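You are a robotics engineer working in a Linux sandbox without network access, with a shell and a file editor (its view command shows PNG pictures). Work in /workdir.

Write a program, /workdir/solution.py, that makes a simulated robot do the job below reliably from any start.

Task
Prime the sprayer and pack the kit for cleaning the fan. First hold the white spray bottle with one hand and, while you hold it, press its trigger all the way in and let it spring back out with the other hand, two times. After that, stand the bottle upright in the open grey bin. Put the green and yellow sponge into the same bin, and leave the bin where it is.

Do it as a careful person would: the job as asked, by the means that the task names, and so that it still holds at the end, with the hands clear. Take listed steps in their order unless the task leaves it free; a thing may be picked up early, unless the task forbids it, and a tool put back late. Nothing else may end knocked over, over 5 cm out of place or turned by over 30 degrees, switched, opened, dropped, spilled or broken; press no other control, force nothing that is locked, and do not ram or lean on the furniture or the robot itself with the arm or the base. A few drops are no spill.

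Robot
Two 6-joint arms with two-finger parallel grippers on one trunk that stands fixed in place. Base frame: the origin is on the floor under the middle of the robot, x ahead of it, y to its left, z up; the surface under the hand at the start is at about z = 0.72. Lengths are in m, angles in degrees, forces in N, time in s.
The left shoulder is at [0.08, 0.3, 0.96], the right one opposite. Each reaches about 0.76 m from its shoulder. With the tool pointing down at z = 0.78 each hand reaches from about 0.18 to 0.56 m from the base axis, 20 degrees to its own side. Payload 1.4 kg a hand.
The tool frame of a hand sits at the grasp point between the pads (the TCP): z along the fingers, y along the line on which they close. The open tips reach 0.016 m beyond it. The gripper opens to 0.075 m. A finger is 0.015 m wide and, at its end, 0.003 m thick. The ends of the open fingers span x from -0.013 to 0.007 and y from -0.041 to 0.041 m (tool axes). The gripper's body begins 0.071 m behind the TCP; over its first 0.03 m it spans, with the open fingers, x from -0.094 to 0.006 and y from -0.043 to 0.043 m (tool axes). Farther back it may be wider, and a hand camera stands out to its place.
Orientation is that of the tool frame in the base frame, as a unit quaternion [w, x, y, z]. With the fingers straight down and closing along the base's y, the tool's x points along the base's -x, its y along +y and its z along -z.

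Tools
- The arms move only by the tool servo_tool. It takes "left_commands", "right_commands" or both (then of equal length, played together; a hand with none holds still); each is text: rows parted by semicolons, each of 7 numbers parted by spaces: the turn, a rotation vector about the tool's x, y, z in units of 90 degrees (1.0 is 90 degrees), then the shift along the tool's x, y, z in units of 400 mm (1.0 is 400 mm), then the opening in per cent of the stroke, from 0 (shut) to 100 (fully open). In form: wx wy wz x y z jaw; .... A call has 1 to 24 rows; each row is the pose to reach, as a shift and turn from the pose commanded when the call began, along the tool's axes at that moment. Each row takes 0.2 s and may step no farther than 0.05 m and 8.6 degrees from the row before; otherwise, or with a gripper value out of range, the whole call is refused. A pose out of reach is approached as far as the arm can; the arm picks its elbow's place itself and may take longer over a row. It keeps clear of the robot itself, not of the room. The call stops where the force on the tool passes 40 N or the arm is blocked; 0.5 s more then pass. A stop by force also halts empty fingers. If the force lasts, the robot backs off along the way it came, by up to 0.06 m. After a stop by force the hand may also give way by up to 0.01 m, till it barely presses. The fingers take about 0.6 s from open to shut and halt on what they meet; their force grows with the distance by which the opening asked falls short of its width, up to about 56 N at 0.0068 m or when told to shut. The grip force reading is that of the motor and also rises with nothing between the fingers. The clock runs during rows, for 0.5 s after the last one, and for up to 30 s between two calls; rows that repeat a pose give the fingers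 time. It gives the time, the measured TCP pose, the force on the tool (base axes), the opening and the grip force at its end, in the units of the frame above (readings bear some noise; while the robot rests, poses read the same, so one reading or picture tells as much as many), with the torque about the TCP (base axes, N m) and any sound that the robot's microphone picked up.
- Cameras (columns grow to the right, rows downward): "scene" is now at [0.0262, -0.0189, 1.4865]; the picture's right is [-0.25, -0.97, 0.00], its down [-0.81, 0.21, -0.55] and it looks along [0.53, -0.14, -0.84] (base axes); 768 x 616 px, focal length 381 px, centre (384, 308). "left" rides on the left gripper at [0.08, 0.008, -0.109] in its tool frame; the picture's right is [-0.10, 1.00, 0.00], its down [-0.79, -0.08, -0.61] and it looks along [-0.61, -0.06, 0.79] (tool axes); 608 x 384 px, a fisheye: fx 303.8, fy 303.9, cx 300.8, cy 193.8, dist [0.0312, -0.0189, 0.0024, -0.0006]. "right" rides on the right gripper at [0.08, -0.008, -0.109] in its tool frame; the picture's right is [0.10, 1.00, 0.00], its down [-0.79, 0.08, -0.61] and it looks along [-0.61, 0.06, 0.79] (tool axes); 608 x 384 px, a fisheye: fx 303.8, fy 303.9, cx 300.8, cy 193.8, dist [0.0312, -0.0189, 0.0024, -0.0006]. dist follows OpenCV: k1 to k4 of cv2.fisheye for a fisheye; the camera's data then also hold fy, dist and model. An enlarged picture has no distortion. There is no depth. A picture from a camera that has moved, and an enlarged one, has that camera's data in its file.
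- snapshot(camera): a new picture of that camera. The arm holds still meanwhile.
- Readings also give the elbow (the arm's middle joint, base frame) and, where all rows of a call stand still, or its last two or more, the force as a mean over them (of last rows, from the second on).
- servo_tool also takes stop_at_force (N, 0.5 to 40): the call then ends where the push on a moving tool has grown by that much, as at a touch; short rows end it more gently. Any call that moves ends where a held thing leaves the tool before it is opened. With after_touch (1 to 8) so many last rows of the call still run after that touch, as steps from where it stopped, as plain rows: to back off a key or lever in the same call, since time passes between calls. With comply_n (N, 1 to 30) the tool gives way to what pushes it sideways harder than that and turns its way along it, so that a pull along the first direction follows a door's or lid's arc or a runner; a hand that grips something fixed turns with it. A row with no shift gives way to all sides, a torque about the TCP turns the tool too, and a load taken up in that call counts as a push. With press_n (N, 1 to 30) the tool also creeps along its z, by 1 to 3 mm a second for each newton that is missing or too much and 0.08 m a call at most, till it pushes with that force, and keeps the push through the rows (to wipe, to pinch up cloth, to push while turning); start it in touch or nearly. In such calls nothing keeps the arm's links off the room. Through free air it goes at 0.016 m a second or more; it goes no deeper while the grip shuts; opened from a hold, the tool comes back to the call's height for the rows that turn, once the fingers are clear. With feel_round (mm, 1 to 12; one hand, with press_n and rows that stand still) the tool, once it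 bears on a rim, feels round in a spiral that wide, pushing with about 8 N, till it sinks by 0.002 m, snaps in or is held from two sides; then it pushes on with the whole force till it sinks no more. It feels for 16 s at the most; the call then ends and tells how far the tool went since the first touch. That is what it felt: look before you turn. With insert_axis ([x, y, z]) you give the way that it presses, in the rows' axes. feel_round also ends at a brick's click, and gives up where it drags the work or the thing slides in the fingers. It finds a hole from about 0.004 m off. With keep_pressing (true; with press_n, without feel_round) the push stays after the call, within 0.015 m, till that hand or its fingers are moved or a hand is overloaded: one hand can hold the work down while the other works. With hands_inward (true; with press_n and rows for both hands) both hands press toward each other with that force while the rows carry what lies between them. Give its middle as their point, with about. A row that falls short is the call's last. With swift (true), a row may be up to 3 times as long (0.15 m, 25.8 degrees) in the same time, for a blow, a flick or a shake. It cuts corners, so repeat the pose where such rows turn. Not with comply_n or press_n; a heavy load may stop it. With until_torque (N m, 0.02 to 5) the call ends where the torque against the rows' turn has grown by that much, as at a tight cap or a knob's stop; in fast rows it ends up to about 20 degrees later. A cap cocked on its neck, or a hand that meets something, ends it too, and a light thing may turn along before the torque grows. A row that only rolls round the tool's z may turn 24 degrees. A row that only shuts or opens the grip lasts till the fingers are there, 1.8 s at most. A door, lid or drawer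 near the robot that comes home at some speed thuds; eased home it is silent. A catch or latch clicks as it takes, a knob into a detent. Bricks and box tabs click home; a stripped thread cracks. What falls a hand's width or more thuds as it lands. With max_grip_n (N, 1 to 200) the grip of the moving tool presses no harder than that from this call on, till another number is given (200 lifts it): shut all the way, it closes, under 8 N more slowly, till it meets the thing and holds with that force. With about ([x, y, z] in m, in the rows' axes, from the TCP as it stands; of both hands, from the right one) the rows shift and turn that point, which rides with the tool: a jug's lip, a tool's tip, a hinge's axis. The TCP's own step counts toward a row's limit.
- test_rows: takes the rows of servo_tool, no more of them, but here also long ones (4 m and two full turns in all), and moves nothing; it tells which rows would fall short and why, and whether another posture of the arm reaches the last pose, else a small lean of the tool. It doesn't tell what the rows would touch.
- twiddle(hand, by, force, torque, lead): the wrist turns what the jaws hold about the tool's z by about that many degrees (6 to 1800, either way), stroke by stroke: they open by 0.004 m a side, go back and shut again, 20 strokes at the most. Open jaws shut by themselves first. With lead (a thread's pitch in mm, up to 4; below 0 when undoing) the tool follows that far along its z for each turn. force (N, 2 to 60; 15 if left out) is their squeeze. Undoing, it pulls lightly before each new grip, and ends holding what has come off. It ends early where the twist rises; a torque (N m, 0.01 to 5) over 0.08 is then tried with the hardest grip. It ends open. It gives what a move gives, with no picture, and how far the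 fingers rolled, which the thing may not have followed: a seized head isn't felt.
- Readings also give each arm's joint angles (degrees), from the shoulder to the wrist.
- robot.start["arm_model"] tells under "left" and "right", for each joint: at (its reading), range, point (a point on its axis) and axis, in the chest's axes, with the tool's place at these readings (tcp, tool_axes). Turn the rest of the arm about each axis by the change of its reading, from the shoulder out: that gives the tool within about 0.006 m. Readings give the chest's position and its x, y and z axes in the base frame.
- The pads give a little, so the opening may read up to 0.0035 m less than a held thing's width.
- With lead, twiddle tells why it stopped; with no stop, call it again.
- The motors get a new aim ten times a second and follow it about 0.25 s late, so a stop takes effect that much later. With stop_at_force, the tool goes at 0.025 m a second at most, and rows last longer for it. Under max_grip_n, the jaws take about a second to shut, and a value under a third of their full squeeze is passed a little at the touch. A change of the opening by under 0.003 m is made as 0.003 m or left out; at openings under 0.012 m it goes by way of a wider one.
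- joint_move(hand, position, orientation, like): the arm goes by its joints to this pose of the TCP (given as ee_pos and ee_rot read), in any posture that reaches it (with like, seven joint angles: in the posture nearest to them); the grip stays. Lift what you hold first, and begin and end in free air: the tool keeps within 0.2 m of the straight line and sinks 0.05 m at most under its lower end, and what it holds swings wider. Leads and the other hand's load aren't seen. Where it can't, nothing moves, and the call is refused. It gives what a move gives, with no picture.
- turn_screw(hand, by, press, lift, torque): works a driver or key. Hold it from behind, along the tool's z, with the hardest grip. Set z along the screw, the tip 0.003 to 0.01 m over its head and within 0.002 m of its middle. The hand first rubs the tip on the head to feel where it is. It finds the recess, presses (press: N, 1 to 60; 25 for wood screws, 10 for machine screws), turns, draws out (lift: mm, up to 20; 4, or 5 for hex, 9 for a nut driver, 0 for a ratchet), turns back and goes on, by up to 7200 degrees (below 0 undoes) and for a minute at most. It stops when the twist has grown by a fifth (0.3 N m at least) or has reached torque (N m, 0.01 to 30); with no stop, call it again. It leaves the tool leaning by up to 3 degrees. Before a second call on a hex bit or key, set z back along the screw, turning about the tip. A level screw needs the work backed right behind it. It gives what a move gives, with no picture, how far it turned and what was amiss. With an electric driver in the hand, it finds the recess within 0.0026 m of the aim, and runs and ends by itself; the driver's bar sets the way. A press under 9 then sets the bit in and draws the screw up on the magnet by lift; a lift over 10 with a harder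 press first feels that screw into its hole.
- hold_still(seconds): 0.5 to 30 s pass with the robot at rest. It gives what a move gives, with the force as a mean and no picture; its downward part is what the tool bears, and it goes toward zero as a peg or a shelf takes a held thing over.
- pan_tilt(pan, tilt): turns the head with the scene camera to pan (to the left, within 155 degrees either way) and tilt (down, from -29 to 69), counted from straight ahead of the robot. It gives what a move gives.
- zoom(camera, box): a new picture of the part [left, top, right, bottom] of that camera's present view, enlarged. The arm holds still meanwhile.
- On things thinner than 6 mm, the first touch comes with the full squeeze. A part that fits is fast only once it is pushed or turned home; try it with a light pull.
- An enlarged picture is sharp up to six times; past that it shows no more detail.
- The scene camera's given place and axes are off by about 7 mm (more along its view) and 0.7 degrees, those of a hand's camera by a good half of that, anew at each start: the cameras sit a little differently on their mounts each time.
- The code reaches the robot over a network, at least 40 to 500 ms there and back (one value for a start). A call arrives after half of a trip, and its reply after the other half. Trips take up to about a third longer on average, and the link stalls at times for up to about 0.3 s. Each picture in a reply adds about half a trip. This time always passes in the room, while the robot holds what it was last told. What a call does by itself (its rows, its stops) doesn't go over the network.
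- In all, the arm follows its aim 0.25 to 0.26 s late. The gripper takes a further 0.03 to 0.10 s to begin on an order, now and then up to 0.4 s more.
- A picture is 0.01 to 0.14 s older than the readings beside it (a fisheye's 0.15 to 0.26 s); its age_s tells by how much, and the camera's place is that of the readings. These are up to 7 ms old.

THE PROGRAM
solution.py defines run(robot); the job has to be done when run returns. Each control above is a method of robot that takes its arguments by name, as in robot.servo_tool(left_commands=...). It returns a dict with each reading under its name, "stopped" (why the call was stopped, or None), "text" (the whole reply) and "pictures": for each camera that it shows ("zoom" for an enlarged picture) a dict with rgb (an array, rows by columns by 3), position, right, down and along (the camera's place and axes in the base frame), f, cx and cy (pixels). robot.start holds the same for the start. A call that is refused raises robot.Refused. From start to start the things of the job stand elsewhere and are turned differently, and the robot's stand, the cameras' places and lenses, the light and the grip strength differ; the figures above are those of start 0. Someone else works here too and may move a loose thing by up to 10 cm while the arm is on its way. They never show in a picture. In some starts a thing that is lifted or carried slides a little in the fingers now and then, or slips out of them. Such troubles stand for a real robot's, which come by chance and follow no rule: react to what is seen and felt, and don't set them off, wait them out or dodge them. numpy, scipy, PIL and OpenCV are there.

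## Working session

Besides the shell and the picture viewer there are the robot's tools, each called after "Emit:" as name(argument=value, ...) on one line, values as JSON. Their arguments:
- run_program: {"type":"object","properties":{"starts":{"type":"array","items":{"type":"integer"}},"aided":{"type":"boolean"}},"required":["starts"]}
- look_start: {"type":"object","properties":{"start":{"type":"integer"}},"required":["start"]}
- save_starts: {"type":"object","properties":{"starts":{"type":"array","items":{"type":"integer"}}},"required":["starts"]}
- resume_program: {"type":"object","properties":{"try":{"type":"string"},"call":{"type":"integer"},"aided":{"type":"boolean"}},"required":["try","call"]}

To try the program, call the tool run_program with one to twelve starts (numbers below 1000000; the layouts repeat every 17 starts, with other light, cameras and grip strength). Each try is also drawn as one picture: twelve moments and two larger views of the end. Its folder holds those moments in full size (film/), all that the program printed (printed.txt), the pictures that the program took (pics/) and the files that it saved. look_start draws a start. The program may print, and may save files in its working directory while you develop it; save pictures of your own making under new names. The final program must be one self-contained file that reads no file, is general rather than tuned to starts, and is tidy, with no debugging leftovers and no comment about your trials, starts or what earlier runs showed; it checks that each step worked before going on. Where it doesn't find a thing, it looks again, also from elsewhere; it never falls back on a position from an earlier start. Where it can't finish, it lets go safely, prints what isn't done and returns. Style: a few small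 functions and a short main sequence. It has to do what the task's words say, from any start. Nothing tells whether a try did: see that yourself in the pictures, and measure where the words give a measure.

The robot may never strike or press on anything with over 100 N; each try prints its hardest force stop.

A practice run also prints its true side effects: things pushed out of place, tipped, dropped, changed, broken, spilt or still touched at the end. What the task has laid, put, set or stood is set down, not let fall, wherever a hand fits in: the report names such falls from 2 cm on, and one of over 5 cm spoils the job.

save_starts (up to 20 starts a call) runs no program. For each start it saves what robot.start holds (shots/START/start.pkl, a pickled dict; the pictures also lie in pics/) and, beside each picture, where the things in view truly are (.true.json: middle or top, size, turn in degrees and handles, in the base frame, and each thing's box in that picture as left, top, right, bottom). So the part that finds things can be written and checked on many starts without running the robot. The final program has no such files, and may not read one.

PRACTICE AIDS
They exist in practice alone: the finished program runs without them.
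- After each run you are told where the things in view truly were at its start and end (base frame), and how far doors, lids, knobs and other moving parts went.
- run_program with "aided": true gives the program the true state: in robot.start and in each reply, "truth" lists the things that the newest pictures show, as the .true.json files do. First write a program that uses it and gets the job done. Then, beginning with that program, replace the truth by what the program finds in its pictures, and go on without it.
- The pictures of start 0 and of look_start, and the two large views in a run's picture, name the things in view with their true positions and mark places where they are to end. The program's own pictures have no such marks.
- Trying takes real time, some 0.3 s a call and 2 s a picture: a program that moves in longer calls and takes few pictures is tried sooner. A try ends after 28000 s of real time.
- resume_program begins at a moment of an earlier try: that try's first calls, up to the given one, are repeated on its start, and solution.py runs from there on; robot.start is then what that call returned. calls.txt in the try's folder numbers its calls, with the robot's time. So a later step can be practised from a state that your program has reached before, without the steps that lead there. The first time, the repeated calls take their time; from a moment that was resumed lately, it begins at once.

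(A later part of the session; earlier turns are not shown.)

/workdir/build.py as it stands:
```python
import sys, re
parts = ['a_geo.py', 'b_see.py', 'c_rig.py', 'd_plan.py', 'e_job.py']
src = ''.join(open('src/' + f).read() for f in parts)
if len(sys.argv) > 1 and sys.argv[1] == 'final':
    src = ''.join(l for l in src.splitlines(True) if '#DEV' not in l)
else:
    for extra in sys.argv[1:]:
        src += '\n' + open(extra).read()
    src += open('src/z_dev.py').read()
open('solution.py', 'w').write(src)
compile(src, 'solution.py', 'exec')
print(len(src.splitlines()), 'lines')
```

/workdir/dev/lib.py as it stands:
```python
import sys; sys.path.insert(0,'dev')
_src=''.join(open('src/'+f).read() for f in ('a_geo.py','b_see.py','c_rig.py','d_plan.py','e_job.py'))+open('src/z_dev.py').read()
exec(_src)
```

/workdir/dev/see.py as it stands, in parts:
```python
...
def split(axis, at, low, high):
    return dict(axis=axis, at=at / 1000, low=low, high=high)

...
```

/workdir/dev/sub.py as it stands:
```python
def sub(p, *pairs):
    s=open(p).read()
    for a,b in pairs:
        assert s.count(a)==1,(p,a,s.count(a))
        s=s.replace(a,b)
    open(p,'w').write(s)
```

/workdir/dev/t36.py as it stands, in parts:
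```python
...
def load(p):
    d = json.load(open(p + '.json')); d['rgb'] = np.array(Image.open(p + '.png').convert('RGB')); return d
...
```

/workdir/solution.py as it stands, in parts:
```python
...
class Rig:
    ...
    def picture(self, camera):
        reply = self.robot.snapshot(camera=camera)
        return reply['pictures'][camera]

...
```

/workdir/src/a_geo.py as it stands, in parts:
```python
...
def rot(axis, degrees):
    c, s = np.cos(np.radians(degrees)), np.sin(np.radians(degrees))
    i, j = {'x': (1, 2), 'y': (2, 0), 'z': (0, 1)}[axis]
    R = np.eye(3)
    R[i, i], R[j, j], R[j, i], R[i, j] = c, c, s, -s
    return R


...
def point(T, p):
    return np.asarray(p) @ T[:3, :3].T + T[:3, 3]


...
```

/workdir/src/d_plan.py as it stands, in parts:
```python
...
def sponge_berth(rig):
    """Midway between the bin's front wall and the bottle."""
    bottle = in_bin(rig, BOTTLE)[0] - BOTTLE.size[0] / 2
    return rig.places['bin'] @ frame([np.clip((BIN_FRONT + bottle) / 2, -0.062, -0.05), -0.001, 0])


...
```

```bash
cd /workdir && cat dev/t27.py dev/t28.py; python dev/t27.py 028 | tail -70
```

```text
exec(open('/workdir/dev/lib.py').read())
import glob,re
num=lambda s:np.array([float(x) for x in re.findall(r'-?\d+\.?\d*',s)])
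br=lambda l:[num(x) for x in re.findall(r'\[([^\]]*)\]',l)]
rows=[]; brow=[]
for d in sorted(glob.glob('/workdir/runs/0*/notes.txt')):
    if d[14:17]<sys.argv[1]: continue
    N=open(d).read().splitlines()
    idx=[i for i,l in enumerate(N) if 'carried right' in l and i+1<len(N) and 'truth sponge' in N[i+1] and br(l)[0][2]>0.785]
    ib=[i for i,l in enumerate(N) if 'open right' in l and i+1<len(N) and 'truth bottle' in N[i+1]]
    if not idx or not ib: continue
    i=idx[-1]; ib=ib[-1]
    sg=[l for l in N[:i] if 'sight right sponge' in l][-2:]
    shift=br(sg[0])[0]+br(sg[1])[0]
    sg=[l for l in N[:i] if 'sight right bottle' in l][-2:]
    if len(sg) < 2: continue
    bshift=br(sg[0])[0]+br(sg[1])[0]
    b=[l for l in N[:i] if 'locate bin' in l][-1]; be=br(b)[1]; binp=br(b)[0]
    e=(np.array(br(N[i+1])[0])-br(N[i])[0])*1000
    lb=[l for l in N[:i] if 'locate bottle' in l][-1]
    sb0=(br(N[ib-2])[0][:2]-br(lb)[0])*1000
    ls=[l for l in N[:i] if 'locate sponge' in l][-1]
    hd=float(re.findall(r'\] (-?\d+) ',ls)[0]); hd=(hd+60)%180-60
    ideal=-(e[:2]+be[:2])
    rows.append(np.r_[ideal,shift,bshift,sb0,hd,br(ls)[0]-binp])
R=np.array(rows); print(len(R))
I,S,B,D=R[:,:2],R[:,2:5],R[:,5:8],R[:,8:10]
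def rep(n,p):
    r=p-I; print('%-22s'%n,r.mean(0).round(1),r.std(0).round(1),np.abs(r-r.mean(0)).max(0).round())
rep('pick',S[:,:2]); rep('bpick',B[:,:2]); rep('drop',D); rep('pick+bpick',(S[:,:2]+B[:,:2])/2); rep('pick+drop',(S[:,:2]+D)/2)
rep('all3',(S[:,:2]+D+B[:,:2])/3); rep('0.7 pick',0.7*S[:,:2]); rep('0.5 pick',0.5*S[:,:2]); rep('0.4(pick+drop)',0.4*(S[:,:2]+D))
for name,X in (('S',S),('S,hd',np.c_[S,R[:,10]]),('S,B',np.c_[S,B]),('S,D',np.c_[S,D]),('S,pos',np.c_[S,R[:,11:13]*100])):
    X=np.c_[X,np.ones(len(R))]; w=np.linalg.lstsq(X,I,rcond=None)[0]; rep('fit '+name,X@w); print(w.T.round(2))
print(np.c_[R[:,10],(S[:,:2]-I),S[:,2]][np.argsort(R[:,10])].round().astype(int).tolist())
exec(open('/workdir/dev/lib.py').read())
import glob,re
num=lambda s:np.array([float(x) for x in re.findall(r'-?\d+\.?\d*',s)])
br=lambda l:[num(x) for x in re.findall(r'\[([^\]]*)\]',l)]
rows=[]
for d in sorted(glob.glob('/workdir/runs/0*/notes.txt')):
    if d[14:17]<sys.argv[1]: continue
    N=open(d).read().splitlines()
    bins=[l for l in N if 'locate bin' in l]
    if not bins: continue
    binp=br(bins[0])[0]-br(bins[0])[1][:2]/1000
    for i,l in enumerate(N[:-5]):
        if 'carried right' in l and 'truth bottle' in N[i+1] and abs(br(N[i+1])[0][1]-binp[1])<0.05 and 'down right' in N[i+2]:
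            sg=[x for x in N[:i] if 'sight right bottle' in x][-2:]
            if len(sg)<2: break
            shift=br(sg[0])[0]+br(sg[1])[0]
            be=br([x for x in N[:i] if 'locate bin' in x][-1])[1]
            def foot(x):
                y=float(re.findall(r'yaw (-?\d+)',x)[0]); return (br(x)[0][:2]-0.0055*np.array([np.cos(np.radians(y)),np.sin(np.radians(y))])-binp)*1000, y, int(re.findall(r'tilt (\d+)',x)[0]), br(x)[1][0]
            a,b,c=foot(N[i+1]),foot(N[i+3]),foot(N[i+5])
            rows.append(np.r_[shift,be[:2],a[0],c[0],abs(c[1])>90])
            print(d[14:25],'shift',shift,'binerr',be[:2],'yaw %4d'%c[1],'above',a[0].round(),a[2],'%.3f'%a[3],br(l)[1],'down',b[0].round(),b[2],'%.3f'%b[3],br(N[i+2])[1],'open',c[0].round(),c[2], 'x %.2f'%binp[0])
            break
R=np.array(rows)
for k in (1,0.85,0.7,0.55):
    r=R[:,5:7]-(1-k)*R[:,:2]; print(k,r.mean(0).round(1),r.std(0).round(1),np.abs(r-r.mean(0)).max(0).round())
66
pick                   [-0.2  1.8] [4.6 7.5] [12. 20.]
bpick                  [6.2 7.7] [ 8.  10.1] [19. 28.]
drop                   [4.1 8.2] [6.4 7.4] [18. 15.]
pick+bpick             [3.  4.8] [5.9 7.9] [14. 21.]
pick+drop              [1.9 5. ] [4.5 5. ] [12. 10.]
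all3                   [3.4 5.9] [5.4 5.5] [14. 15.]
0.7 pick               [-1.   1.9] [4.7 5.5] [11. 14.]
0.5 pick               [-1.6  1.9] [5.6 5.4] [15. 14.]
0.4(pick+drop)         [1.  4.4] [4.5 4. ] [13.  9.]
fit S                  [-0. -0.] [3.4 4.1] [11. 13.]
[[ 0.93  0.03  0.35  2.19]
 [-0.13  0.91 -0.73 -5.32]]
fit S,hd               [-0. -0.] [3.4 3.9] [11. 12.]
[[ 0.95  0.05  0.33 -0.01  2.4 ]
 [-0.1   0.96 -0.78 -0.03 -4.81]]
fit S,B                [0. 0.] [3.3 3.9] [11. 13.]
[[ 0.98  0.08  0.29 -0.05 -0.07  0.05  2.78]
 [-0.16  1.06 -0.65  0.03 -0.09 -0.19 -5.27]]
fit S,D                [-0. -0.] [3.3 3.1] [10.  8.]
[[ 0.82  0.    0.32  0.15  0.05  1.  ]
 [ 0.15  0.61 -0.35 -0.24  0.22 -3.83]]
fit S,pos              [ 0. -0.] [3.3 4. ] [11. 14.]
[[ 0.94  0.03  0.35  0.03 -0.15  5.88]
 [-0.12  0.92 -0.73  0.07 -0.08 -3.  ]]
[[-45, -2, -1, -4], [-44, 1, 1, -5], [-44, -4, -2, -4], [-44, 4, -1, -7], [-24, 3, -13, -5], [-17, -1, -12, -5], [-16, -2, -5, -7], [-16, 3, -1, -9], [-16, -5, 2, -6], [-15, -3, -3, -9], [-15, 5, 7, -1], [-15, 1, 9, -2], [-15, -2, 8, 4], [-15, -6, 9, -1], [-14, -4, 1, -6], [-14, -3, 8, 2], [-14, -3, -8, -5], [-13, -1, 7, -4], [-13, 4, 2, -7], [-13, -1, 7, -3], [-13, -2, 1, -3], [-1, 2, 8, -1], [0, -2, -5, -10], [0, -5, 11, 8], [1, -2, -2, -9], [14, 2, -1, -10], [16, 2, 1, -4], [17, 1, -11, -17], [17, -6, 10, 3], [27, -1, 4, -10], [29, -3, -6, -10], [31, 9, -9, -17], [31, 2, -6, -18], [31, -7, 9, 11], [32, 2, -7, -19], [33, -6, 13, 2], [43, 4, -5, -12], [44, 5, -4, -12], [45, 7, -10, -17], [45, -3, 8, 13], [46, 4, -5, -15], [46, -12, 7, -3], [47, 4, -4, -17], [48, 4, -3, -17], [57, 0, -1, -11], [58, 2, -3, -11], [58, 7, -5, -12], [59, 1, -2, -10], [59, 5, -5, -15], [59, 9, -1, -11], [61, 3, 0, -11], [65, -9, 15, 7], [65, -10, 12, 9], [66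, -6, 15, 9], [66, -6, 22, 8], [66, -2, 16, 8], [80, 6, 1, -11], [90, -6, 10, 0], [91, 10, -6, -7], [92, 1, 10, 1], [92, -1, 8, 1], [118, -2, 5, -5], [118, 3, 6, -5], [118, -2, 5, -4], [118, -1, 6, -5], [119, 3, 3, -5]]
```

```bash
cd /workdir && cp solution.py tmp/final_048.py && cat dev/primed.py && python build.py dev/primed.py && grep -n "DEV" src/e_job.py src/d_plan.py | head -60
```

```text
_init = Rig.__init__
def _primed(self, robot):
    _init(self, robot); self.presses = 2
Rig.__init__ = _primed
1148 lines
src/e_job.py:17:    show(rig, hand, 'close')  #DEV
src/e_job.py:36:    show(rig, hand, 'shut'); tell(rig, hand, thing)  #DEV
src/e_job.py:48:    show(rig, hand, 'carried'); tell(rig, hand, thing)  #DEV
src/e_job.py:66:    show(rig, hand, 'down'); tell(rig, hand, rig.held[hand][0])  #DEV
src/e_job.py:76:    show(rig, hand, 'eased'); tell(rig, hand, SPONGE)  #DEV
src/e_job.py:78:    show(rig, hand, 'opened'); tell(rig, hand, SPONGE)  #DEV
src/e_job.py:80:    show(rig, hand, 'risen'); tell(rig, hand, SPONGE)  #DEV
src/e_job.py:82:    if holds(rig, hand, SPONGE): note('CLINGS', rig.width(hand))  #DEV
src/e_job.py:94:    show(rig, hand, 'open'); tell(rig, hand, thing)  #DEV
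src/e_job.py:128:    note('relay', thing.name, hand, 'pitch %.0f' % np.degrees(np.arcsin(-grip[2, 2])), 'twist', twist, spot[:2, 3], '%.0f' % yaw(spot))  #DEV
src/e_job.py:144:        finally:  #DEV
src/e_job.py:145:            show(rig, 'left', 'pinch'); show(rig, 'right', 'holder'); tell(rig, 'left', BOTTLE)  #DEV
src/e_job.py:151:    show(rig, 'left', 'unpinch'); tell(rig, 'left', BOTTLE)  #DEV
src/e_job.py:163:    note('prime at', T[:3, 3], '%.0f' % yaw(T), ik('left', T @ pinch_grip(T)).round())  #DEV
src/e_job.py:197:    note('final grip', thing.name, '%.3f' % cost, 'pitch %.0f' % np.degrees(np.arcsin(-grip[2, 2])))  #DEV
src/e_job.py:246:            note('TROUBLE', why)  #DEV
```

Emit:
resume_program(try="048_start98", call=117, aided=true)

```text
start 98: the program ran to its end; ended at 316 s after 38 calls; force stops 0; side effects: none; picture: runs/049_start98/film.png
truly, at the start (base frame, m): spray bottle middle [0.412, 0.256, 0.855], turned 132.0 degrees; spray bottle trigger middle [0.436, 0.229, 0.945], turned to -0.0 degrees (shut 0.0, open 20.0); parts bin middle [0.449, -0.29, 0.784], turned -90.0 degrees; sponge middle [0.334, -0.118, 0.736]; pivot nut middle [0.65, 0.071, 0.723], turned -70.0 degrees; pivot bolt middle [0.633, 0.039, 0.725], turned -93.0 degrees; speed knob middle [0.626, 0.0, 0.737], turned -50.0 degrees; cross-head screwdriver middle [0.775, -0.194, 0.733], turned 93.0 degrees; mains cord middle [0.75, -0.229, 0.732]; front guard middle [0.843, 0.079, 0.93], turned 18.0 degrees; fan rotor middle [0.865, 0.078, 0.899], turned to 0.0 degrees (shut 0.0, open 360.0)
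truly, at the end (base frame, m): spray bottle middle [0.466, -0.282, 0.862], turned 1.0 degrees; spray bottle trigger middle [0.429, -0.286, 0.952], turned to -0.0 degrees (shut 0.0, open 20.0); parts bin middle [0.429, -0.287, 0.785], turned -89.0 degrees; sponge middle [0.368, -0.278, 0.743]
truly, parts that move: spray bottle trigger turns from 0 (shut) to 20 (open) degrees: -0 at the start, -0 to 20 on the way, -0 at the end; fan rotor turns from 0 (shut) to 360 (open) degrees: 0 at the start, 0 to 0 on the way, 0 at the end
Done: the sprayer is primed and stands in the bin with the sponge.
```

```bash
cd /workdir && cat runs/049_start98/notes.txt | cut -c1-200; python - <<'E'
import pickle, numpy as np
np.set_printoptions(precision=3, suppress=True, linewidth=170)
L=pickle.load(open('runs/049_start98/log.pkl','rb'))
for l in L:
    t={x['name']:x for x in l.get('truth') or []}
    b=t.get('parts bin'); s=t.get('sponge'); o=t.get('spray bottle')
    print('%.1f'%l['time_s'], l['hand'], np.array(l['right_ee_pos']), 'F', l['right_wrist_force'], 'w', l['right_width'], 'bin', b and (b['centre'], b['yaw'], b.get('tilt')), 'sp', s and (s['centre'], s.get('tilt')), 'bot', o and (o['centre'], o.get('tilt')))
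E
```

```text
262.3 mount left [ 2.2 -2.1 -8. ] 0.94
263.5 mount right [ 5.  -0.2  1.5] 0.93
263.5 locate bottle [ 0.512 -0.285] -179 0.83 vs truth [22. -2. -7.] -1 
263.5 locate sponge [ 0.425 -0.045] 33 0.98 vs truth [17.  9.  0.] 1 [0.98 0.79]
263.5 locate bin [ 0.465 -0.279] 0 0.77 vs truth [17. 10.  0.] -2 
263.5 final grip sponge 0.000 pitch 53
271.9 mount right [4.7 0.  0.9] 0.93
271.9 sight right sponge [-15.  -1.   4.] [ 1.3 -0.1 -1. ] 0.98 vs truth [1. 8. 4.] -0
273.4 mount right [ 4.8 -0.2 -0.1] 0.94
273.4 sight right sponge [-2.  1. -2.] [ 0.6  0.1 -0.2] 0.98 vs truth [-1.  9.  2.] -0
277.7 close right [ 0.407 -0.045  0.746] err [0. 1. 1.] lead 3 w 0.075 0.1
280.9 shut right [ 0.408 -0.044  0.746] err [1. 1. 1.] lead 3 w 0.0582 3.5
280.9       truth sponge [0.407, -0.053, 0.736] 0.752 tilt None yaw -148 trig -0.0
288.3 carried right [ 0.389 -0.282  0.815] err [-2. -2. -1.] lead 3 w 0.053 4.9
288.3       truth sponge [0.385, -0.282, 0.804] 0.821 tilt None yaw -179 trig -0.0
292.6 down right [ 0.393 -0.281  0.749] err [ 2. -1.  5.] lead 5 w 0.0531 5.1
292.6       truth sponge [0.388, -0.281, 0.743] 0.759 tilt None yaw -179 trig -0.0
294.0 eased right [ 0.39  -0.281  0.755] err [-0. -1. -3.] lead 3 w 0.053 4.3
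294.0       truth sponge [0.386, -0.282, 0.745] 0.761 tilt None yaw -179 trig -0.0
295.8 opened right [ 0.388 -0.283  0.754] err [-2. -3. -4.] lead 5 w 0.0749 0.1
295.8       truth sponge [0.37, -0.278, 0.743] 0.76 tilt None yaw 174 trig -0.0
299.4 risen right [ 0.376 -0.282  0.81 ] err [ 1. -3. -3.] lead 4 w 0.075 0.0
299.4       truth sponge [0.368, -0.278, 0.743] 0.76 tilt None yaw 175 trig -0.0
308.1 open right [ 0.375 -0.282  0.81 ] err [-1. -2. -2.] lead 4 w 0.0749 0.0
308.1       truth sponge [0.368, -0.278, 0.743] 0.76 tilt None yaw 175 trig -0.0
315.0 locate bottle [ 0.493 -0.284] -179 0.84 vs truth [21. -2. -7.] -0 
315.0 locate sponge [ 0.395 -0.273] 5 0.72 vs truth [27.  5. -7.] 10 [0.67 0.72]
315.0 locate bin [ 0.446 -0.277] -0 0.71 vs truth [17. 10.  0.] -1 
262.3 left [ 0.24  -0.479  1.1  ] F [0.1, -0.4, 0.4] w 0.075 bin ([0.448, -0.289, 0.785], -88.0, 2) sp ([0.408, -0.054, 0.736], None) bot ([0.484, -0.283, 0.862], 2)
263.5 right [ 0.24  -0.48   1.101] F [2.2, 1.0, 2.5] w 0.075 bin ([0.448, -0.289, 0.785], -88.0, 2) sp ([0.408, -0.054, 0.736], None) bot ([0.484, -0.283, 0.862], 2)
270.2 right [ 0.376 -0.079  0.927] F [3.1, 2.8, 1.7] w 0.075 bin ([0.448, -0.289, 0.785], -88.0, 2) sp ([0.408, -0.054, 0.736], None) bot ([0.484, -0.283, 0.862], 2)
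271.9 right [ 0.377 -0.078  0.828] F [-0.2, 0.3, 3.5] w 0.075 bin ([0.448, -0.289, 0.785], -88.0, 2) sp ([0.408, -0.054, 0.736], None) bot ([0.484, -0.283, 0.862], 2)
273.4 right [ 0.377 -0.07   0.795] F [-1.9, -2.3, 1.8] w 0.075 bin ([0.448, -0.289, 0.785], -88.0, 2) sp ([0.408, -0.054, 0.736], None) bot ([0.484, -0.283, 0.862], 2)
275.1 right [ 0.386 -0.062  0.778] F [-2.3, -2.1, -0.2] w 0.075 bin ([0.448, -0.289, 0.785], -88.0, 2) sp ([0.408, -0.054, 0.736], None) bot ([0.484, -0.283, 0.862], 2)
276.1 right [ 0.387 -0.059  0.777] F [-2.2, -2.4, 1.9] w 0.075 bin ([0.448, -0.289, 0.785], -88.0, 2) sp ([0.408, -0.054, 0.736], None) bot ([0.484, -0.283, 0.862], 2)
277.7 right [ 0.407 -0.045  0.746] F [-2.6, -1.7, 1.5] w 0.075 bin ([0.448, -0.289, 0.785], -88.0, 2) sp ([0.408, -0.054, 0.736], None) bot ([0.484, -0.283, 0.862], 2)
280.9 right [ 0.408 -0.044  0.746] F [-1.7, -1.6, 2.1] w 0.0582 bin ([0.448, -0.289, 0.785], -88.0, 2) sp ([0.407, -0.053, 0.736], None) bot ([0.484, -0.283, 0.862], 2)
286.5 right [ 0.369 -0.281  0.865] F [-0.5, 1.2, 1.8] w 0.053 bin ([0.448, -0.289, 0.785], -88.0, 2) sp ([0.365, -0.281, 0.855], None) bot ([0.484, -0.283, 0.862], 2)
288.3 right [ 0.389 -0.282  0.815] F [-3.4, 1.6, 1.0] w 0.053 bin ([0.448, -0.289, 0.785], -88.0, 2) sp ([0.385, -0.282, 0.804], None) bot ([0.484, -0.283, 0.862], 2)
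292.6 right [ 0.393 -0.281  0.749] F [-2.4, 0.7, 7.4] w 0.0531 bin ([0.448, -0.288, 0.785], -88.0, 2) sp ([0.388, -0.281, 0.743], None) bot ([0.485, -0.282, 0.862], 2)
294.0 right [ 0.39  -0.281  0.755] F [1.5, 0.2, -3.3] w 0.053 bin ([0.448, -0.288, 0.785], -88.0, 2) sp ([0.386, -0.282, 0.745], None) bot ([0.485, -0.282, 0.862], 2)
295.8 right [ 0.388 -0.283  0.754] F [-0.1, -1.6, -3.1] w 0.0749 bin ([0.431, -0.287, 0.785], -89.0, 2) sp ([0.371, -0.278, 0.743], None) bot ([0.468, -0.283, 0.862], 2)
299.4 right [ 0.376 -0.282  0.81 ] F [1.4, 0.3, -2.8] w 0.075 bin ([0.429, -0.287, 0.785], -89.0, 2) sp ([0.368, -0.278, 0.743], None) bot ([0.466, -0.282, 0.862], 2)
306.1 right [ 0.375 -0.282  0.81 ] F [0.2, 0.4, -1.6] w 0.0 bin ([0.429, -0.287, 0.785], -89.0, 2) sp ([0.368, -0.278, 0.743], None) bot ([0.466, -0.282, 0.862], 2)
308.1 right [ 0.375 -0.282  0.81 ] F [0.9, -0.3, -0.8] w 0.0749 bin ([0.429, -0.287, 0.785], -89.0, 2) sp ([0.368, -0.278, 0.743], None) bot ([0.466, -0.282, 0.862], 2)
313.8 right [ 0.274 -0.439  1.1  ] F [2.2, 0.9, 3.1] w 0.0749 bin ([0.429, -0.287, 0.785], -89.0, 2) sp ([0.368, -0.278, 0.743], None) bot ([0.466, -0.282, 0.862], 2)
315.0 right [ 0.241 -0.48   1.1  ] F [1.8, 1.1, 2.2] w 0.0749 bin ([0.429, -0.287, 0.785], -89.0, 2) sp ([0.368, -0.278, 0.743], None) bot ([0.466, -0.282, 0.862], 2)
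```

```bash
cd /workdir && ls runs/049_start98/pics | grep png | tr '\n' ' '; ls runs/049_start98/film; python - <<'E'
from PIL import Image
import glob
fs=sorted(glob.glob('runs/049_start98/pics/*_right.png'))[-6:]
print(fs)
m=Image.new('RGB',(3*608,2*384))
for i,f in enumerate(fs):
    im=Image.open(f).convert('RGB').point(lambda v:int(255*(v/255)**0.55)).rotate(180)
    m.paste(im,((i%3)*608,(i//3)*384))
m.save('tmp/s98_hand.png')
E
```

```text
146_left.png 148_right.png 149_scene.png 150_zoom.png 151_zoom.png 152_zoom.png 155_right.png 157_right.png 163_right.png 166_right.png 169_right.png 171_right.png 173_right.png 175_right.png 179_right.png 182_scene.png 183_zoom.png 184_zoom.png 185_zoom.png 00_0s.png
01_25s.png
02_45s.png
03_73s.png
04_100s.png
05_128s.png
06_147s.png
07_178s.png
08_214s.png
09_253s.png
10_293s.png
11_316s.png
['runs/049_start98/pics/166_right.png', 'runs/049_start98/pics/169_right.png', 'runs/049_start98/pics/171_right.png', 'runs/049_start98/pics/173_right.png', 'runs/049_start98/pics/175_right.png', 'runs/049_start98/pics/179_right.png']
```

View /workdir/tmp/s98_hand.png

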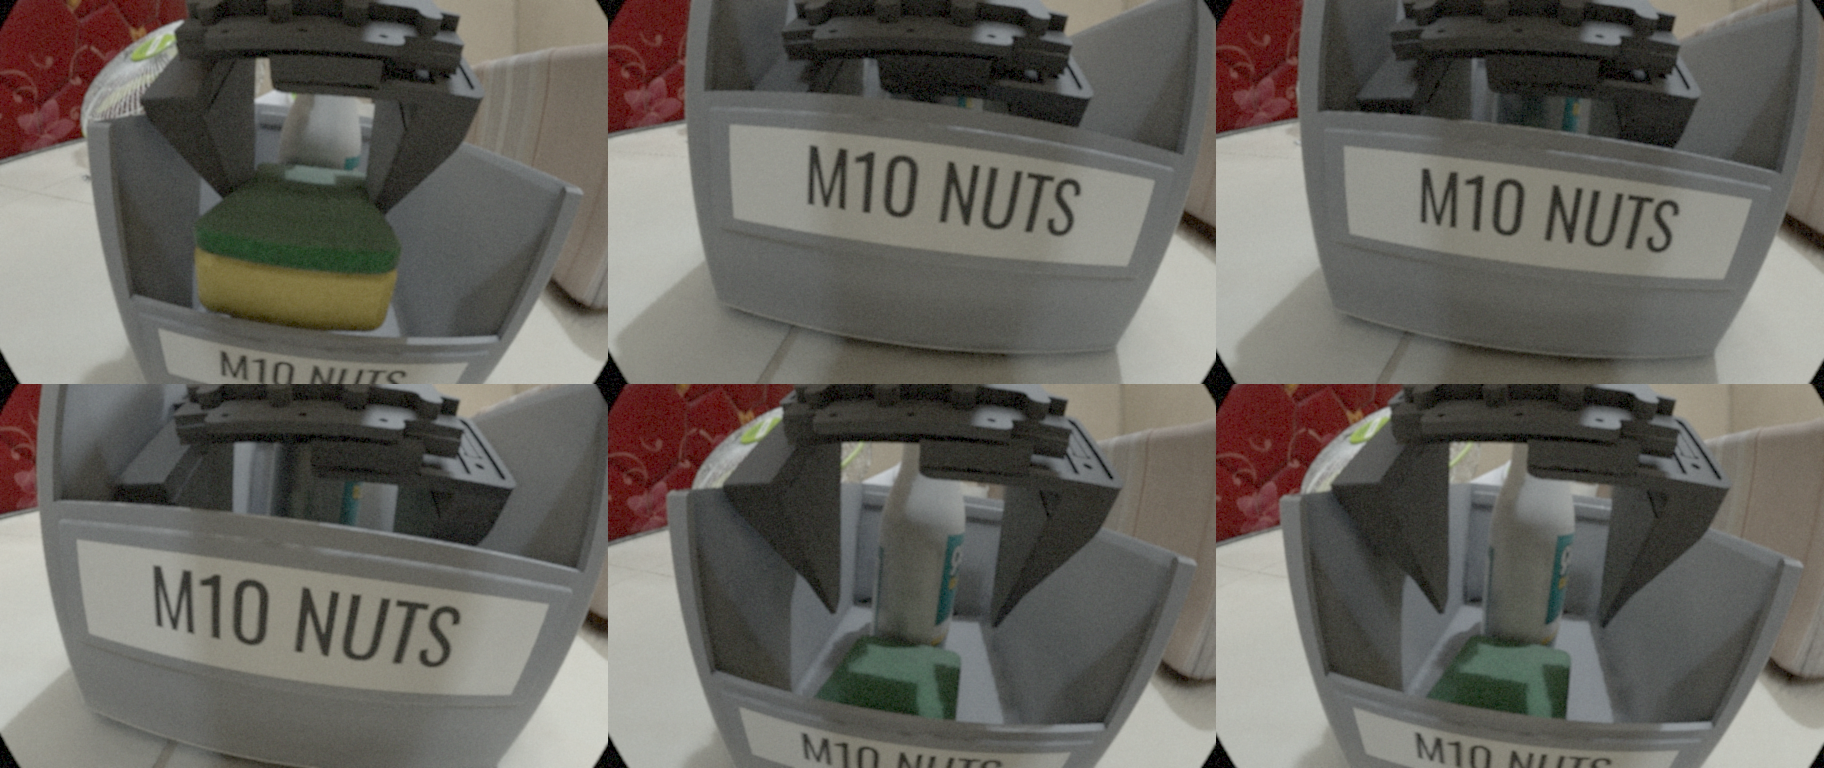

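```bash
cd /workdir && python dev/t28.py 028 | cut -c1-190 | tail -75
```

```text
028_start17 shift [ 8. 11.  6.] binerr [ 2. 12.] yaw   -2 above [44. 16.] 2 0.757 [-2. -1. 15.] down [46. 16.] 2 0.727 [-1. -1. 10.] open [38. 18.] 4 x 0.55
028_start18 shift [ 7.  5. -8.] binerr [-3. 14.] yaw  177 above [37. 19.] 3 0.757 [-2.  0. 13.] down [37. 18.] 3 0.723 [-2. -0.  6.] open [40. 24.] 0 x 0.55
028_start20 shift [-4.  1.  0.] binerr [ 7. 12.] yaw -179 above [39. -1.] 3 0.745 [-2.  0. 12.] down [43. -1.] 3 0.723 [ 0. -0. 16.] open [45. -7.] 1 x 0.55
028_start21 shift [ 5. 21.  4.] binerr [-0.  1.] yaw  175 above [44. 19.] 3 0.754 [ 1.  1. 12.] down [45. 19.] 3 0.724 [1. 1. 9.] open [43. 21.] 4 x 0.45
028_start22 shift [14.  0. -6.] binerr [-4. -3.] yaw -176 above [ 34. -12.] 3 0.758 [-3.  2. 15.] down [ 35. -12.] 3 0.724 [-3.  2.  7.] open [ 34. -21.] 3 x 0.60
028_start23 shift [2. 9. 8.] binerr [-3. -6.] yaw  179 above [38. -1.] 1 0.762 [-0.  0. 11.] down [34. -4.] 2 0.724 [-3.  1.  0.] open [31. -3.] 1 x 0.45
028_start24 shift [ 23. -18. -14.] binerr [-9.  5.] yaw -177 above [ 43. -18.] 1 0.757 [-5.  1. 12.] down [ 43. -19.] 1 0.724 [-5.  0.  6.] open [ 44. -22.] 1 x 0.55
028_start25 shift [ 15.  14. -18.] binerr [-2. -8.] yaw    0 above [43.  6.] 8 0.752 [-8. -0.  5.] down [44.  6.] 7 0.722 [-6. -1.  1.] open [50. 10.] 4 x 0.45
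028_start26 shift [ 5. 17.  7.] binerr [-5.  6.] yaw -178 above [42.  8.] 2 0.758 [ 2.  2. 13.] down [41.  6.] 2 0.724 [1. 2. 4.] open [41.  0.] 1 x 0.45
028_start27 shift [ -0.  -6. -11.] binerr [16.  5.] yaw  179 above [48. -2.] 2 0.749 [-5.  1. 11.] down [51. -3.] 2 0.725 [-4.  1. 15.] open [47. -7.] 4 x 0.55
028_start28 shift [18. 26. -7.] binerr [-10.  -7.] yaw   -2 above [43. 14.] 2 0.763 [-3.  1. 11.] down [42. 14.] 2 0.727 [-3.  1.  2.] open [36. 15.] 3 x 0.50
031_start19 shift [ 34.   6. -17.] binerr [-13.  -1.] yaw   -1 above [47.  6.] 5 0.745 [-6. -1. -1.] down [49.  6.] 5 0.723 [-3. -1.  3.] open [50.  6.] 4 x 0.40
031_start24 shift [ 20. -18. -13.] binerr [-9.  5.] yaw -177 above [ 38. -13.] 1 0.760 [-4.  1. 14.] down [ 38. -14.] 1 0.724 [-4.  0.  6.] open [ 40. -17.] 1 x 0.55
031_start25 shift [ 16.  16. -18.] binerr [-2. -9.] yaw    0 above [36. 11.] 6 0.760 [-3. -0.  8.] down [32. 10.] 5 0.723 [-6. -1. -2.] open [36. 15.] 2 x 0.45
032_start21 shift [ 9. 14. 14.] binerr [-0.  0.] yaw   -4 above [39. 14.] 1 0.744 [ 1.  1. 13.] down [39. 14.] 1 0.724 [ 1.  1. 18.] open [37. 15.] 0 x 0.45
032_start29 shift [-6.  1. -7.] binerr [25. -1.] yaw -179 above [48. -1.] 1 0.755 [-0.  4. 14.] down [50. -4.] 2 0.726 [ 0.  1. 12.] open [45. -9.] 2 x 0.50
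032_start30 shift [-11.  18.   2.] binerr [ 2. -4.] yaw  180 above [27. 10.] 2 0.753 [-0.  2. 11.] down [28. 10.] 2 0.723 [0. 2. 8.] open [31.  7.] 1 x 0.45
032_start31 shift [ 14.   1. -10.] binerr [0. 6.] yaw    0 above [41.  8.] 2 0.754 [-3.  0.  9.] down [41.  7.] 2 0.726 [-5. -0.  9.] open [36.  9.] 1 x 0.45
032_start32 shift [ 1.  8. -2.] binerr [ 6. -3.] yaw -178 above [38.  2.] 1 0.757 [ 0.  2. 11.] down [39.  1.] 1 0.724 [-0.  2.  6.] open [40. -2.] 1 x 0.45
032_start33 shift [ 18.  -3. -12.] binerr [-1.  4.] yaw   -1 above [45. -2.] 2 0.754 [-2. -1.  9.] down [44. -2.] 2 0.726 [-2. -2.  8.] open [40. -3.] 4 x 0.45
032_start34 shift [ 6. 28.  6.] binerr [ 3. -5.] yaw   -1 above [36. 19.] 2 0.757 [-1. -1. 15.] down [36. 19.] 2 0.724 [-1. -2.  8.] open [36. 19.] 2 x 0.55
032_start35 shift [  4. -11.  -9.] binerr [5. 6.] yaw  177 above [42. -6.] 2 0.758 [-2. -1. 13.] down [40. -5.] 2 0.724 [-4. -2.  5.] open [41. -1.] 1 x 0.55
032_start36 shift [ 23.   5. -17.] binerr [-7. -1.] yaw   -1 above [46.  7.] 5 0.755 [-2. -1.  7.] down [46.  6.] 5 0.723 [-3. -1.  2.] open [47.  6.] 4 x 0.40
032_start37 shift [ 2. 29.  5.] binerr [-5. -7.] yaw    1 above [22. 10.] 3 0.753 [-0.  0. 15.] down [24. 10.] 3 0.723 [-0. -1. 11.] open [32.  4.] 0 x 0.55
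032_start38 shift [12. 20. 16.] binerr [-2.  4.] yaw   -4 above [40. 24.] 2 0.749 [ 2.  2. 12.] down [40. 23.] 2 0.723 [ 1.  1. 12.] open [36. 25.] 0 x 0.45
032_start39 shift [-2.  5. -4.] binerr [ 9. -7.] yaw -179 above [26. -5.] 2 0.759 [-2.  2. 14.] down [26. -7.] 3 0.724 [-3.  2.  5.] open [ 25. -14.] 1 x 0.60
035_start52 shift [ 7. 14. -6.] binerr [-2. -7.] yaw  176 above [38.  8.] 3 0.760 [-3. -3. 13.] down [35.  7.] 3 0.724 [-4. -2.  3.] open [37. 12.] 0 x 0.55
035_start53 shift [ 17.   3. -17.] binerr [1. 2.] yaw    0 above [44. 12.] 6 0.752 [-3. -0.  7.] down [45. 11.] 5 0.722 [-1. -2.  5.] open [47. 13.] 4 x 0.40
035_start54 shift [ 1. 20.  6.] binerr [ 3. -8.] yaw    3 above [28.  2.] 3 0.759 [-1.  1. 15.] down [28.  3.] 2 0.724 [-1.  0.  5.] open [30. -4.] 1 x 0.55
035_start55 shift [-1.  3. -3.] binerr [-6. 11.] yaw  178 above [29. 14.] 3 0.749 [ 1. -1. 13.] down [35. 15.] 3 0.723 [ 4.  1. 13.] open [33. 16.] 2 x 0.45
035_start56 shift [-7.  5. -2.] binerr [-4.  4.] yaw -178 above [8. 4.] 3 0.761 [-2.  2. 16.] down [6. 3.] 3 0.723 [-3.  2.  4.] open [ 8. -4.] 0 x 0.60
035_start57 shift [12.  3. -1.] binerr [-4.  2.] yaw  180 above [40.  4.] 1 0.755 [-1. -0. 11.] down [40.  4.] 1 0.724 [-1. -1.  6.] open [41.  5.] 1 x 0.45
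035_start58 shift [ 21. -22. -13.] binerr [-8. 12.] yaw -177 above [ 41. -12.] 2 0.758 [-4.  0. 13.] down [ 39. -13.] 1 0.724 [-6. -1.  6.] open [ 41. -15.] 1 x 0.55
035_start59 shift [ 25.   2. -19.] binerr [-8.  4.] yaw    1 above [43. 11.] 5 0.759 [-3. -1.  8.] down [41. 10.] 5 0.723 [-5. -0. -0.] open [40. 17.] 4 x 0.45
035_start60 shift [ 4. 21.  9.] binerr [-6. -5.] yaw -178 above [35.  8.] 2 0.756 [ 1.  4. 14.] down [36.  6.] 2 0.724 [1. 3. 8.] open [36.  1.] 1 x 0.45
035_start61 shift [ 2. -3. -5.] binerr [ 2. -4.] yaw  179 above [36. -5.] 1 0.757 [-4.  1. 14.] down [37. -5.] 1 0.724 [-2.  1. 10.] open [39. -6.] 1 x 0.55
035_start62 shift [33.  8. -7.] binerr [-13.   8.] yaw    0 above [40. 18.] 2 0.759 [-2.  1. 13.] down [40. 18.] 1 0.725 [-2.  2.  6.] open [37. 21.] 2 x 0.50
035_start63 shift [10. -4. -6.] binerr [-9. 14.] yaw  180 above [34.  6.] 2 0.760 [-0.  2. 13.] down [31.  5.] 2 0.724 [-3.  1.  3.] open [31.  0.] 1 x 0.50
036_start64 shift [-14.  24.   2.] binerr [  8. -11.] yaw  180 above [37. -2.] 4 0.735 [ 1.  0. 11.] down [43. -3.] 3 0.723 [ 8.  1. 23.] open [44. -6.] 2 x 0.45
036_start65 shift [ 12. -13.  -4.] binerr [ 6. -8.] yaw  180 above [ 47. -18.] 3 0.760 [-2.  0. 11.] down [ 45. -19.] 2 0.723 [-4. -0.  1.] open [ 46. -20.] 2 x 0.45
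036_start66 shift [16. -4. -4.] binerr [-12.  13.] yaw -179 above [31.  4.] 1 0.756 [-1.  2. 12.] down [31.  3.] 1 0.724 [-1.  2.  7.] open [30.  0.] 1 x 0.45
036_start67 shift [  0.   8. -11.] binerr [17. -5.] yaw   -2 above [45. -5.] 3 0.755 [-2. -2.  7.] down [46. -5.] 3 0.726 [-2. -1.  6.] open [42. -6.] 4 x 0.45
036_start68 shift [3. 7. 6.] binerr [ 8. 10.] yaw   -1 above [41.  8.] 2 0.758 [-2. -3. 14.] down [43.  9.] 2 0.727 [-1. -2.  9.] open [38.  9.] 4 x 0.55
036_start69 shift [-8.  4. -8.] binerr [13.  6.] yaw  177 above [40. 11.] 3 0.757 [-2.  1.  9.] down [41. 10.] 3 0.724 [-2.  1.  3.] open [41. 11.] 3 x 0.55
036_start70 shift [-6. 11. -9.] binerr [ 6. -6.] yaw  179 above [31.  2.] 5 0.745 [-3. -1.  7.] down [37.  4.] 5 0.722 [ 1.  1. 11.] open [43.  5.] 3 x 0.40
036_start71 shift [20. 33.  5.] binerr [-25. -14.] yaw    2 above [20. -2.] 4 0.745 [-4.  1. 10.] down [23. -2.] 5 0.723 [-2.  1. 14.] open [ 35. -10.] 1 x 0.55
036_start72 shift [ 5.  2. -3.] binerr [-14.   5.] yaw  174 above [29.  4.] 2 0.742 [ 2.  1. 11.] down [38.  5.] 2 0.724 [ 5.  2. 18.] open [38.  8.] 0 x 0.45
036_start73 shift [ 4.  6. -5.] binerr [ 1. -7.] yaw -177 above [28. -8.] 2 0.757 [-2.  3. 15.] down [27. -9.] 3 0.724 [-2.  2.  8.] open [ 26. -18.] 3 x 0.60
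036_start74 shift [7. 1. 0.] binerr [2. 3.] yaw  179 above [43.  1.] 1 0.753 [-1.  0. 12.] down [43.  1.] 1 0.724 [-2.  1.  9.] open [43.  1.] 1 x 0.45
036_start75 shift [ 12. -23. -15.] binerr [ 5. 12.] yaw -178 above [42. -7.] 3 0.738 [-4. -0. 11.] down [46. -7.] 2 0.723 [-0.  1. 23.] open [ 45. -10.] 3 x 0.55
042_start70 shift [-7. 13. -8.] binerr [ 5. -6.] yaw  179 above [28.  4.] 4 0.753 [-2. -0.  8.] down [29.  4.] 4 0.723 [-2. -1.  5.] open [42.  5.] 0 x 0.40
042_start71 shift [20. 33.  6.] binerr [-25. -15.] yaw    2 above [23. -4.] 4 0.749 [-1.  0. 12.] down [24. -4.] 4 0.723 [-1.  0. 11.] open [ 34. -13.] 1 x 0.55
042_start76 shift [ 21. -10. -13.] binerr [-9. -4.] yaw  180 above [43. -9.] 1 0.755 [-4. -0.  8.] down [ 44. -10.] 0 0.724 [-4.  0.  5.] open [ 44. -11.] 1 x 0.45
042_start77 shift [ 1.  4. 10.] binerr [-4. 12.] yaw -178 above [30.  4.] 2 0.758 [ 2.  3. 14.] down [29.  3.] 2 0.724 [0. 3. 6.] open [27. -4.] 1 x 0.45
042_start78 shift [15. -2. -5.] binerr [-3. -8.] yaw  179 above [42. -7.] 0 0.760 [-3.  2. 13.] down [41. -9.] 1 0.724 [-4.  1.  4.] open [ 40. -10.] 1 x 0.55
042_start79 shift [ 5.  2. -6.] binerr [ 6. -4.] yaw   -1 above [39. -4.] 2 0.761 [-2.  0. 12.] down [34. -5.] 1 0.724 [-5. -0. -0.] open [35. -4.] 1 x 0.50
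042_start80 shift [-10.  12.   0.] binerr [6. 6.] yaw   -1 above [31.  7.] 2 0.742 [-3.  3. 10.] down [37.  7.] 2 0.723 [ 2.  2. 18.] open [39.  2.] 1 x 0.50
042_start81 shift [13. 13.  9.] binerr [-8.  8.] yaw    0 above [35. 11.] 1 0.743 [ 1.  2. 11.] down [37. 11.] 1 0.724 [ 3.  2. 18.] open [37.  8.] 0 x 0.45
042_start82 shift [ 20.  -3. -13.] binerr [-0. 23.] yaw   -1 above [42. 22.] 2 0.752 [-2.  0. 11.] down [42. 21.] 2 0.725 [-3. -1. 12.] open [37. 22.] 3 x 0.45
042_start83 shift [25. -3. -2.] binerr [-23.  10.] yaw -179 above [30.  5.] 1 0.756 [ 0.  3. 12.] down [30.  3.] 2 0.724 [-0.  2.  7.] open [28. -1.] 1 x 0.45
042_start84 shift [ 24.   4. -12.] binerr [-8.  1.] yaw   -3 above [42.  0.] 3 0.754 [-2. -1.  9.] down [39. -1.] 2 0.724 [-4. -1.  7.] open [38.  1.] 2 x 0.45
042_start85 shift [18. 20.  5.] binerr [-16.  -2.] yaw   -2 above [29.  6.] 2 0.762 [-2. -1. 14.] down [29.  6.] 1 0.724 [ 1. -1.  6.] open [29.  6.] 1 x 0.55
047_start14 shift [ 11. -26.  -3.] binerr [ 6. 12.] yaw  180 above [45. -5.] 3 0.759 [-3.  0. 10.] down [45. -6.] 2 0.724 [-4.  1.  3.] open [44. -6.] 2 x 0.45
047_start16 shift [ -3.  12. -10.] binerr [ 0. -2.] yaw  175 above [30.  6.] 2 0.750 [1. 1. 5.] down [30.  6.] 2 0.724 [0. 1. 6.] open [34.  6.] 2 x 0.45
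047_start3/ shift [8. 6. 7.] binerr [-4. 17.] yaw    0 above [34.  7.] 4 0.742 [ 0.  1. 12.] down [37.  7.] 4 0.723 [ 3. -0. 19.] open [37.  7.] 4 x 0.55
047_start7/ shift [ 14. -24.  -6.] binerr [1. 5.] yaw -177 above [ 42. -13.] 2 0.763 [-4.  1. 13.] down [ 39. -15.] 1 0.724 [-6.  0. -0.] open [ 41. -21.] 1 x 0.55
047_start76 shift [ 23.  11. -19.] binerr [-8. -4.] yaw    1 above [41.  9.] 7 0.755 [-4.  1.  9.] down [42.  8.] 7 0.722 [-4. -1.  3.] open [46. 11.] 4 x 0.45
047_start9/ shift [ 0. 31. 17.] binerr [ -5. -10.] yaw -176 above [30.  0.] 2 0.756 [-1.  4. 15.] down [31. -1.] 2 0.724 [0. 2. 7.] open [ 31. -10.] 3 x 0.45
1 [37.2  3.4] [7.6 9.3] [29. 21.]
0.85 [35.8  2.5] [7.2 8.4] [26. 20.]
0.7 [34.5  1.6] [7.2 7.9] [24. 21.]
0.55 [33.2  0.8] [7.6 7.9] [23. 23.]
```

```bash
cd /workdir && cat dev/lib.py; cat > dev/t37.py <<'E'
exec(open('/workdir/dev/lib.py').read())
import glob
rows=[]
for d in sorted(glob.glob('/workdir/runs/0*/log.pkl')):
    if d[14:17]<'035': continue
    L=pickle.load(open(d,'rb')); t={}; S=[]
    for l in L:
        for x in l.get('truth') or []: t[x['name']]=x
        S.append((l,dict(t)))
    for (a,ta),(b,tb) in zip(S,S[1:]):
        if 'parts bin' not in ta or 'sponge' not in ta: continue
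        n=ta['parts bin']
        if b['hand']=='right' and 0.03<a['right_width']<0.066 and b['right_width']>0.07 and abs(a['right_ee_pos'][1]-n['centre'][1])<0.05 and a['right_ee_pos'][2]<0.78:
            rel=rot('z',n['yaw']+90).T@(np.array(ta['sponge']['centre'])-n['centre'])*1000
            end=S[-1][1]['parts bin']
            rows.append((rel[1],d[14:25],rel[0],(np.array(tb['parts bin']['centre'])-n['centre'])[:2]*1000,(np.array(end['centre'])-n['centre'])[:2]*1000,end['yaw']-n['yaw'],n.get('tilt')))
for r in sorted(rows,key=lambda r:r[0]): print('%5.0f %s x %4.0f open %s end %s dyaw %.0f tilt %s'%r)
print(len(rows), np.std([r[0] for r in rows]))
E
python dev/t37.py
```

```text
import sys; sys.path.insert(0,'dev')
_src=''.join(open('src/'+f).read() for f in ('a_geo.py','b_see.py','c_rig.py','d_plan.py','e_job.py'))+open('src/z_dev.py').read()
exec(_src)
  -12 036_start65 x  -56 open [-1. -3.] end [-1. -3.] dyaw 2 tilt 1
  -11 036_start67 x  -52 open [-1. -3.] end [-1. -3.] dyaw 1 tilt 1
   -8 042_start79 x  -63 open [ 1. -2.] end [ 0. -3.] dyaw 1 tilt 1
   -7 036_start70 x  -60 open [0. 0.] end [-1. -1.] dyaw 1 tilt 0
   -5 042_start76 x  -59 open [0. 0.] end [0. 0.] dyaw 0 tilt 0
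   -5 042_start78 x  -61 open [0. 0.] end [0. 0.] dyaw 0 tilt 1
   -5 040_start70 x  -62 open [0. 0.] end [-1. -1.] dyaw 1 tilt 0
   -5 047_start7/ x  -60 open [0. 0.] end [-1. -2.] dyaw 1 tilt 1
   -4 035_start53 x  -52 open [0. 0.] end [0. 0.] dyaw 0 tilt 0
   -4 035_start58 x  -59 open [0. 0.] end [-1. -3.] dyaw 2 tilt 0
   -3 042_start71 x  -64 open [0. 0.] end [0. 0.] dyaw 0 tilt 0
   -3 047_start76 x  -57 open [0. 0.] end [0. 0.] dyaw 0 tilt 2
   -3 035_start61 x  -63 open [0. 0.] end [-1. -1.] dyaw 1 tilt 1
   -3 042_start70 x  -61 open [0. 0.] end [0. 0.] dyaw 0 tilt 1
   -3 036_start73 x  -58 open [0. 0.] end [ 0. -1.] dyaw 0 tilt 2
   -2 035_start59 x  -53 open [0. 0.] end [-1.  0.] dyaw 0 tilt 0
   -2 047_start9/ x  -66 open [0. 0.] end [0. 0.] dyaw 0 tilt 2
   -1 036_start71 x  -64 open [0. 0.] end [0. 0.] dyaw 0 tilt 0
   -1 036_start75 x  -56 open [0. 0.] end [-1. -1.] dyaw 1 tilt 1
    0 042_start84 x  -60 open [0. 0.] end [0. 0.] dyaw 0 tilt 1
    0 047_start16 x  -58 open [0. 0.] end [0. 0.] dyaw 0 tilt 2
    0 035_start56 x  -65 open [0. 0.] end [0. 0.] dyaw -1 tilt 2
    1 035_start52 x  -65 open [0. 0.] end [0. 0.] dyaw 0 tilt 0
    1 036_start64 x  -62 open [0. 0.] end [0. 0.] dyaw 0 tilt 1
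    1 036_start69 x  -56 open [0. 0.] end [0. 0.] dyaw 0 tilt 0
    2 047_start14 x  -59 open [0. 0.] end [0. 0.] dyaw 0 tilt 2
    3 035_start62 x  -58 open [0. 0.] end [0. 0.] dyaw 0 tilt 0
    3 042_start77 x  -61 open [-1.  0.] end [-1.  0.] dyaw 0 tilt 0
    4 035_start54 x  -56 open [0. 0.] end [-1.  0.] dyaw 0 tilt 0
    5 036_start74 x  -60 open [0. 0.] end [0. 0.] dyaw 0 tilt 1
    5 042_start80 x  -61 open [-1.  0.] end [-1.  0.] dyaw 0 tilt 0
    5 042_start83 x  -63 open [-2.  2.] end [-2.  2.] dyaw 1 tilt 1
    5 042_start85 x  -66 open [0. 0.] end [-1.  1.] dyaw 0 tilt 1
    7 036_start68 x  -54 open [0. 0.] end [0. 1.] dyaw 0 tilt 0
    7 041_start68 x  -60 open [0. 0.] end [0. 0.] dyaw 0 tilt 0
    8 036_start66 x  -64 open [-5.  2.] end [-6.  2.] dyaw 1 tilt 0
    8 035_start60 x  -65 open [-6.  4.] end [-6.  4.] dyaw 0 tilt 1
    8 049_start98 x  -62 open [-17.   1.] end [-19.   1.] dyaw -1 tilt 2
    9 035_start57 x  -63 open [-3.  1.] end [-3.  1.] dyaw 0 tilt 1
   10 042_start81 x  -65 open [-3.  3.] end [-4.  9.] dyaw 2 tilt 0
   10 035_start63 x  -65 open [-2.  4.] end [-3.  5.] dyaw 0 tilt 1
   10 042_start82 x  -64 open [-1.  1.] end [-1.  1.] dyaw 0 tilt 0
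   11 036_start72 x  -66 open [-10.   2.] end [-10.   2.] dyaw 0 tilt 0
   15 035_start55 x  -62 open [-5.  5.] end [-6.  5.] dyaw -3 tilt 1
44 6.157333793576054
```

```bash
cd /workdir && python - <<'E'
exec(open('dev/sub.py').read())
sub('src/d_plan.py', ("-0.062, -0.05), -0.001, 0])", "-0.062, -0.05), -0.004, 0])"))
E
python build.py final && diff tmp/final_048.py solution.py; cat > dev/t38.py <<'E'
"""Per unaided run: the stretches between head surveys, as durations of the calls after the last hand picture."""
import glob, sys, re
for d in sorted(glob.glob(f'runs/{sys.argv[1]}_*'), key=lambda s: int(s.split('start')[1])):
    C = [(float(l.split()[1]), l.split()[3]) for l in open(d + '/calls.txt') if l[0].isdigit()]
    segs, cur = [], []
    for k, (t, n) in enumerate(C):
        scene = n == 'snapshot' and k + 1 < len(C) and C[k + 1][1] == 'zoom'
        if scene:
            segs.append(cur); cur = []
        elif n != 'zoom':
            cur.append((n, t - C[k - 1][0] if k else t))
    out = []
    for s in segs[1:]:
        snaps = [k for k, (n, _) in enumerate(s) if n == 'snapshot']
        tail = s[snaps[1] + 1:] if len(snaps) > 1 else s
        out.append('%dp:%ds/%dc' % (len(snaps), sum(x for _, x in tail), len(tail)))
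    print(d[5:], ' '.join(out))
E
python dev/t38.py 048
```

```text
1054 lines
733c733
<     return rig.places['bin'] @ frame([np.clip((BIN_FRONT + bottle) / 2, -0.062, -0.05), -0.001, 0])
---
>     return rig.places['bin'] @ frame([np.clip((BIN_FRONT + bottle) / 2, -0.062, -0.05), -0.004, 0])
048_start98 2p:18s/8c 2p:18s/8c 2p:24s/9c 8p:47s/25c 0p:18s/5c 2p:42s/14c 2p:41s/15c
048_start99 2p:20s/11c 8p:49s/26c 0p:18s/5c 2p:38s/13c 2p:41s/15c
048_start100 2p:22s/9c 8p:51s/25c 0p:19s/5c 2p:44s/16c
048_start101 2p:25s/10c 0p:1s/1c 8p:51s/26c 0p:19s/6c 2p:41s/14c 2p:40s/14c
048_start102 2p:19s/9c 2p:32s/13c 8p:55s/26c 0p:18s/5c 2p:40s/13c 2p:43s/15c
048_start103 2p:27s/10c 8p:51s/28c 0p:19s/5c 2p:42s/15c
048_start104 2p:30s/10c 8p:55s/26c 0p:21s/5c 2p:46s/14c 2p:44s/14c
048_start105 2p:25s/10c 8p:57s/26c 0p:18s/5c 2p:44s/15c
048_start106 1p:21s/5c 2p:28s/10c 8p:61s/26c 0p:20s/5c 2p:45s/14c
048_start107 2p:24s/9c 8p:57s/26c 0p:20s/5c 2p:44s/14c 2p:48s/16c
048_start108 2p:24s/12c 2p:24s/10c 8p:51s/26c 0p:18s/5c 2p:43s/14c
048_start109 2p:24s/10c 1p:13s/5c 8p:46s/25c 0p:18s/6c 2p:37s/13c 2p:42s/15c
```

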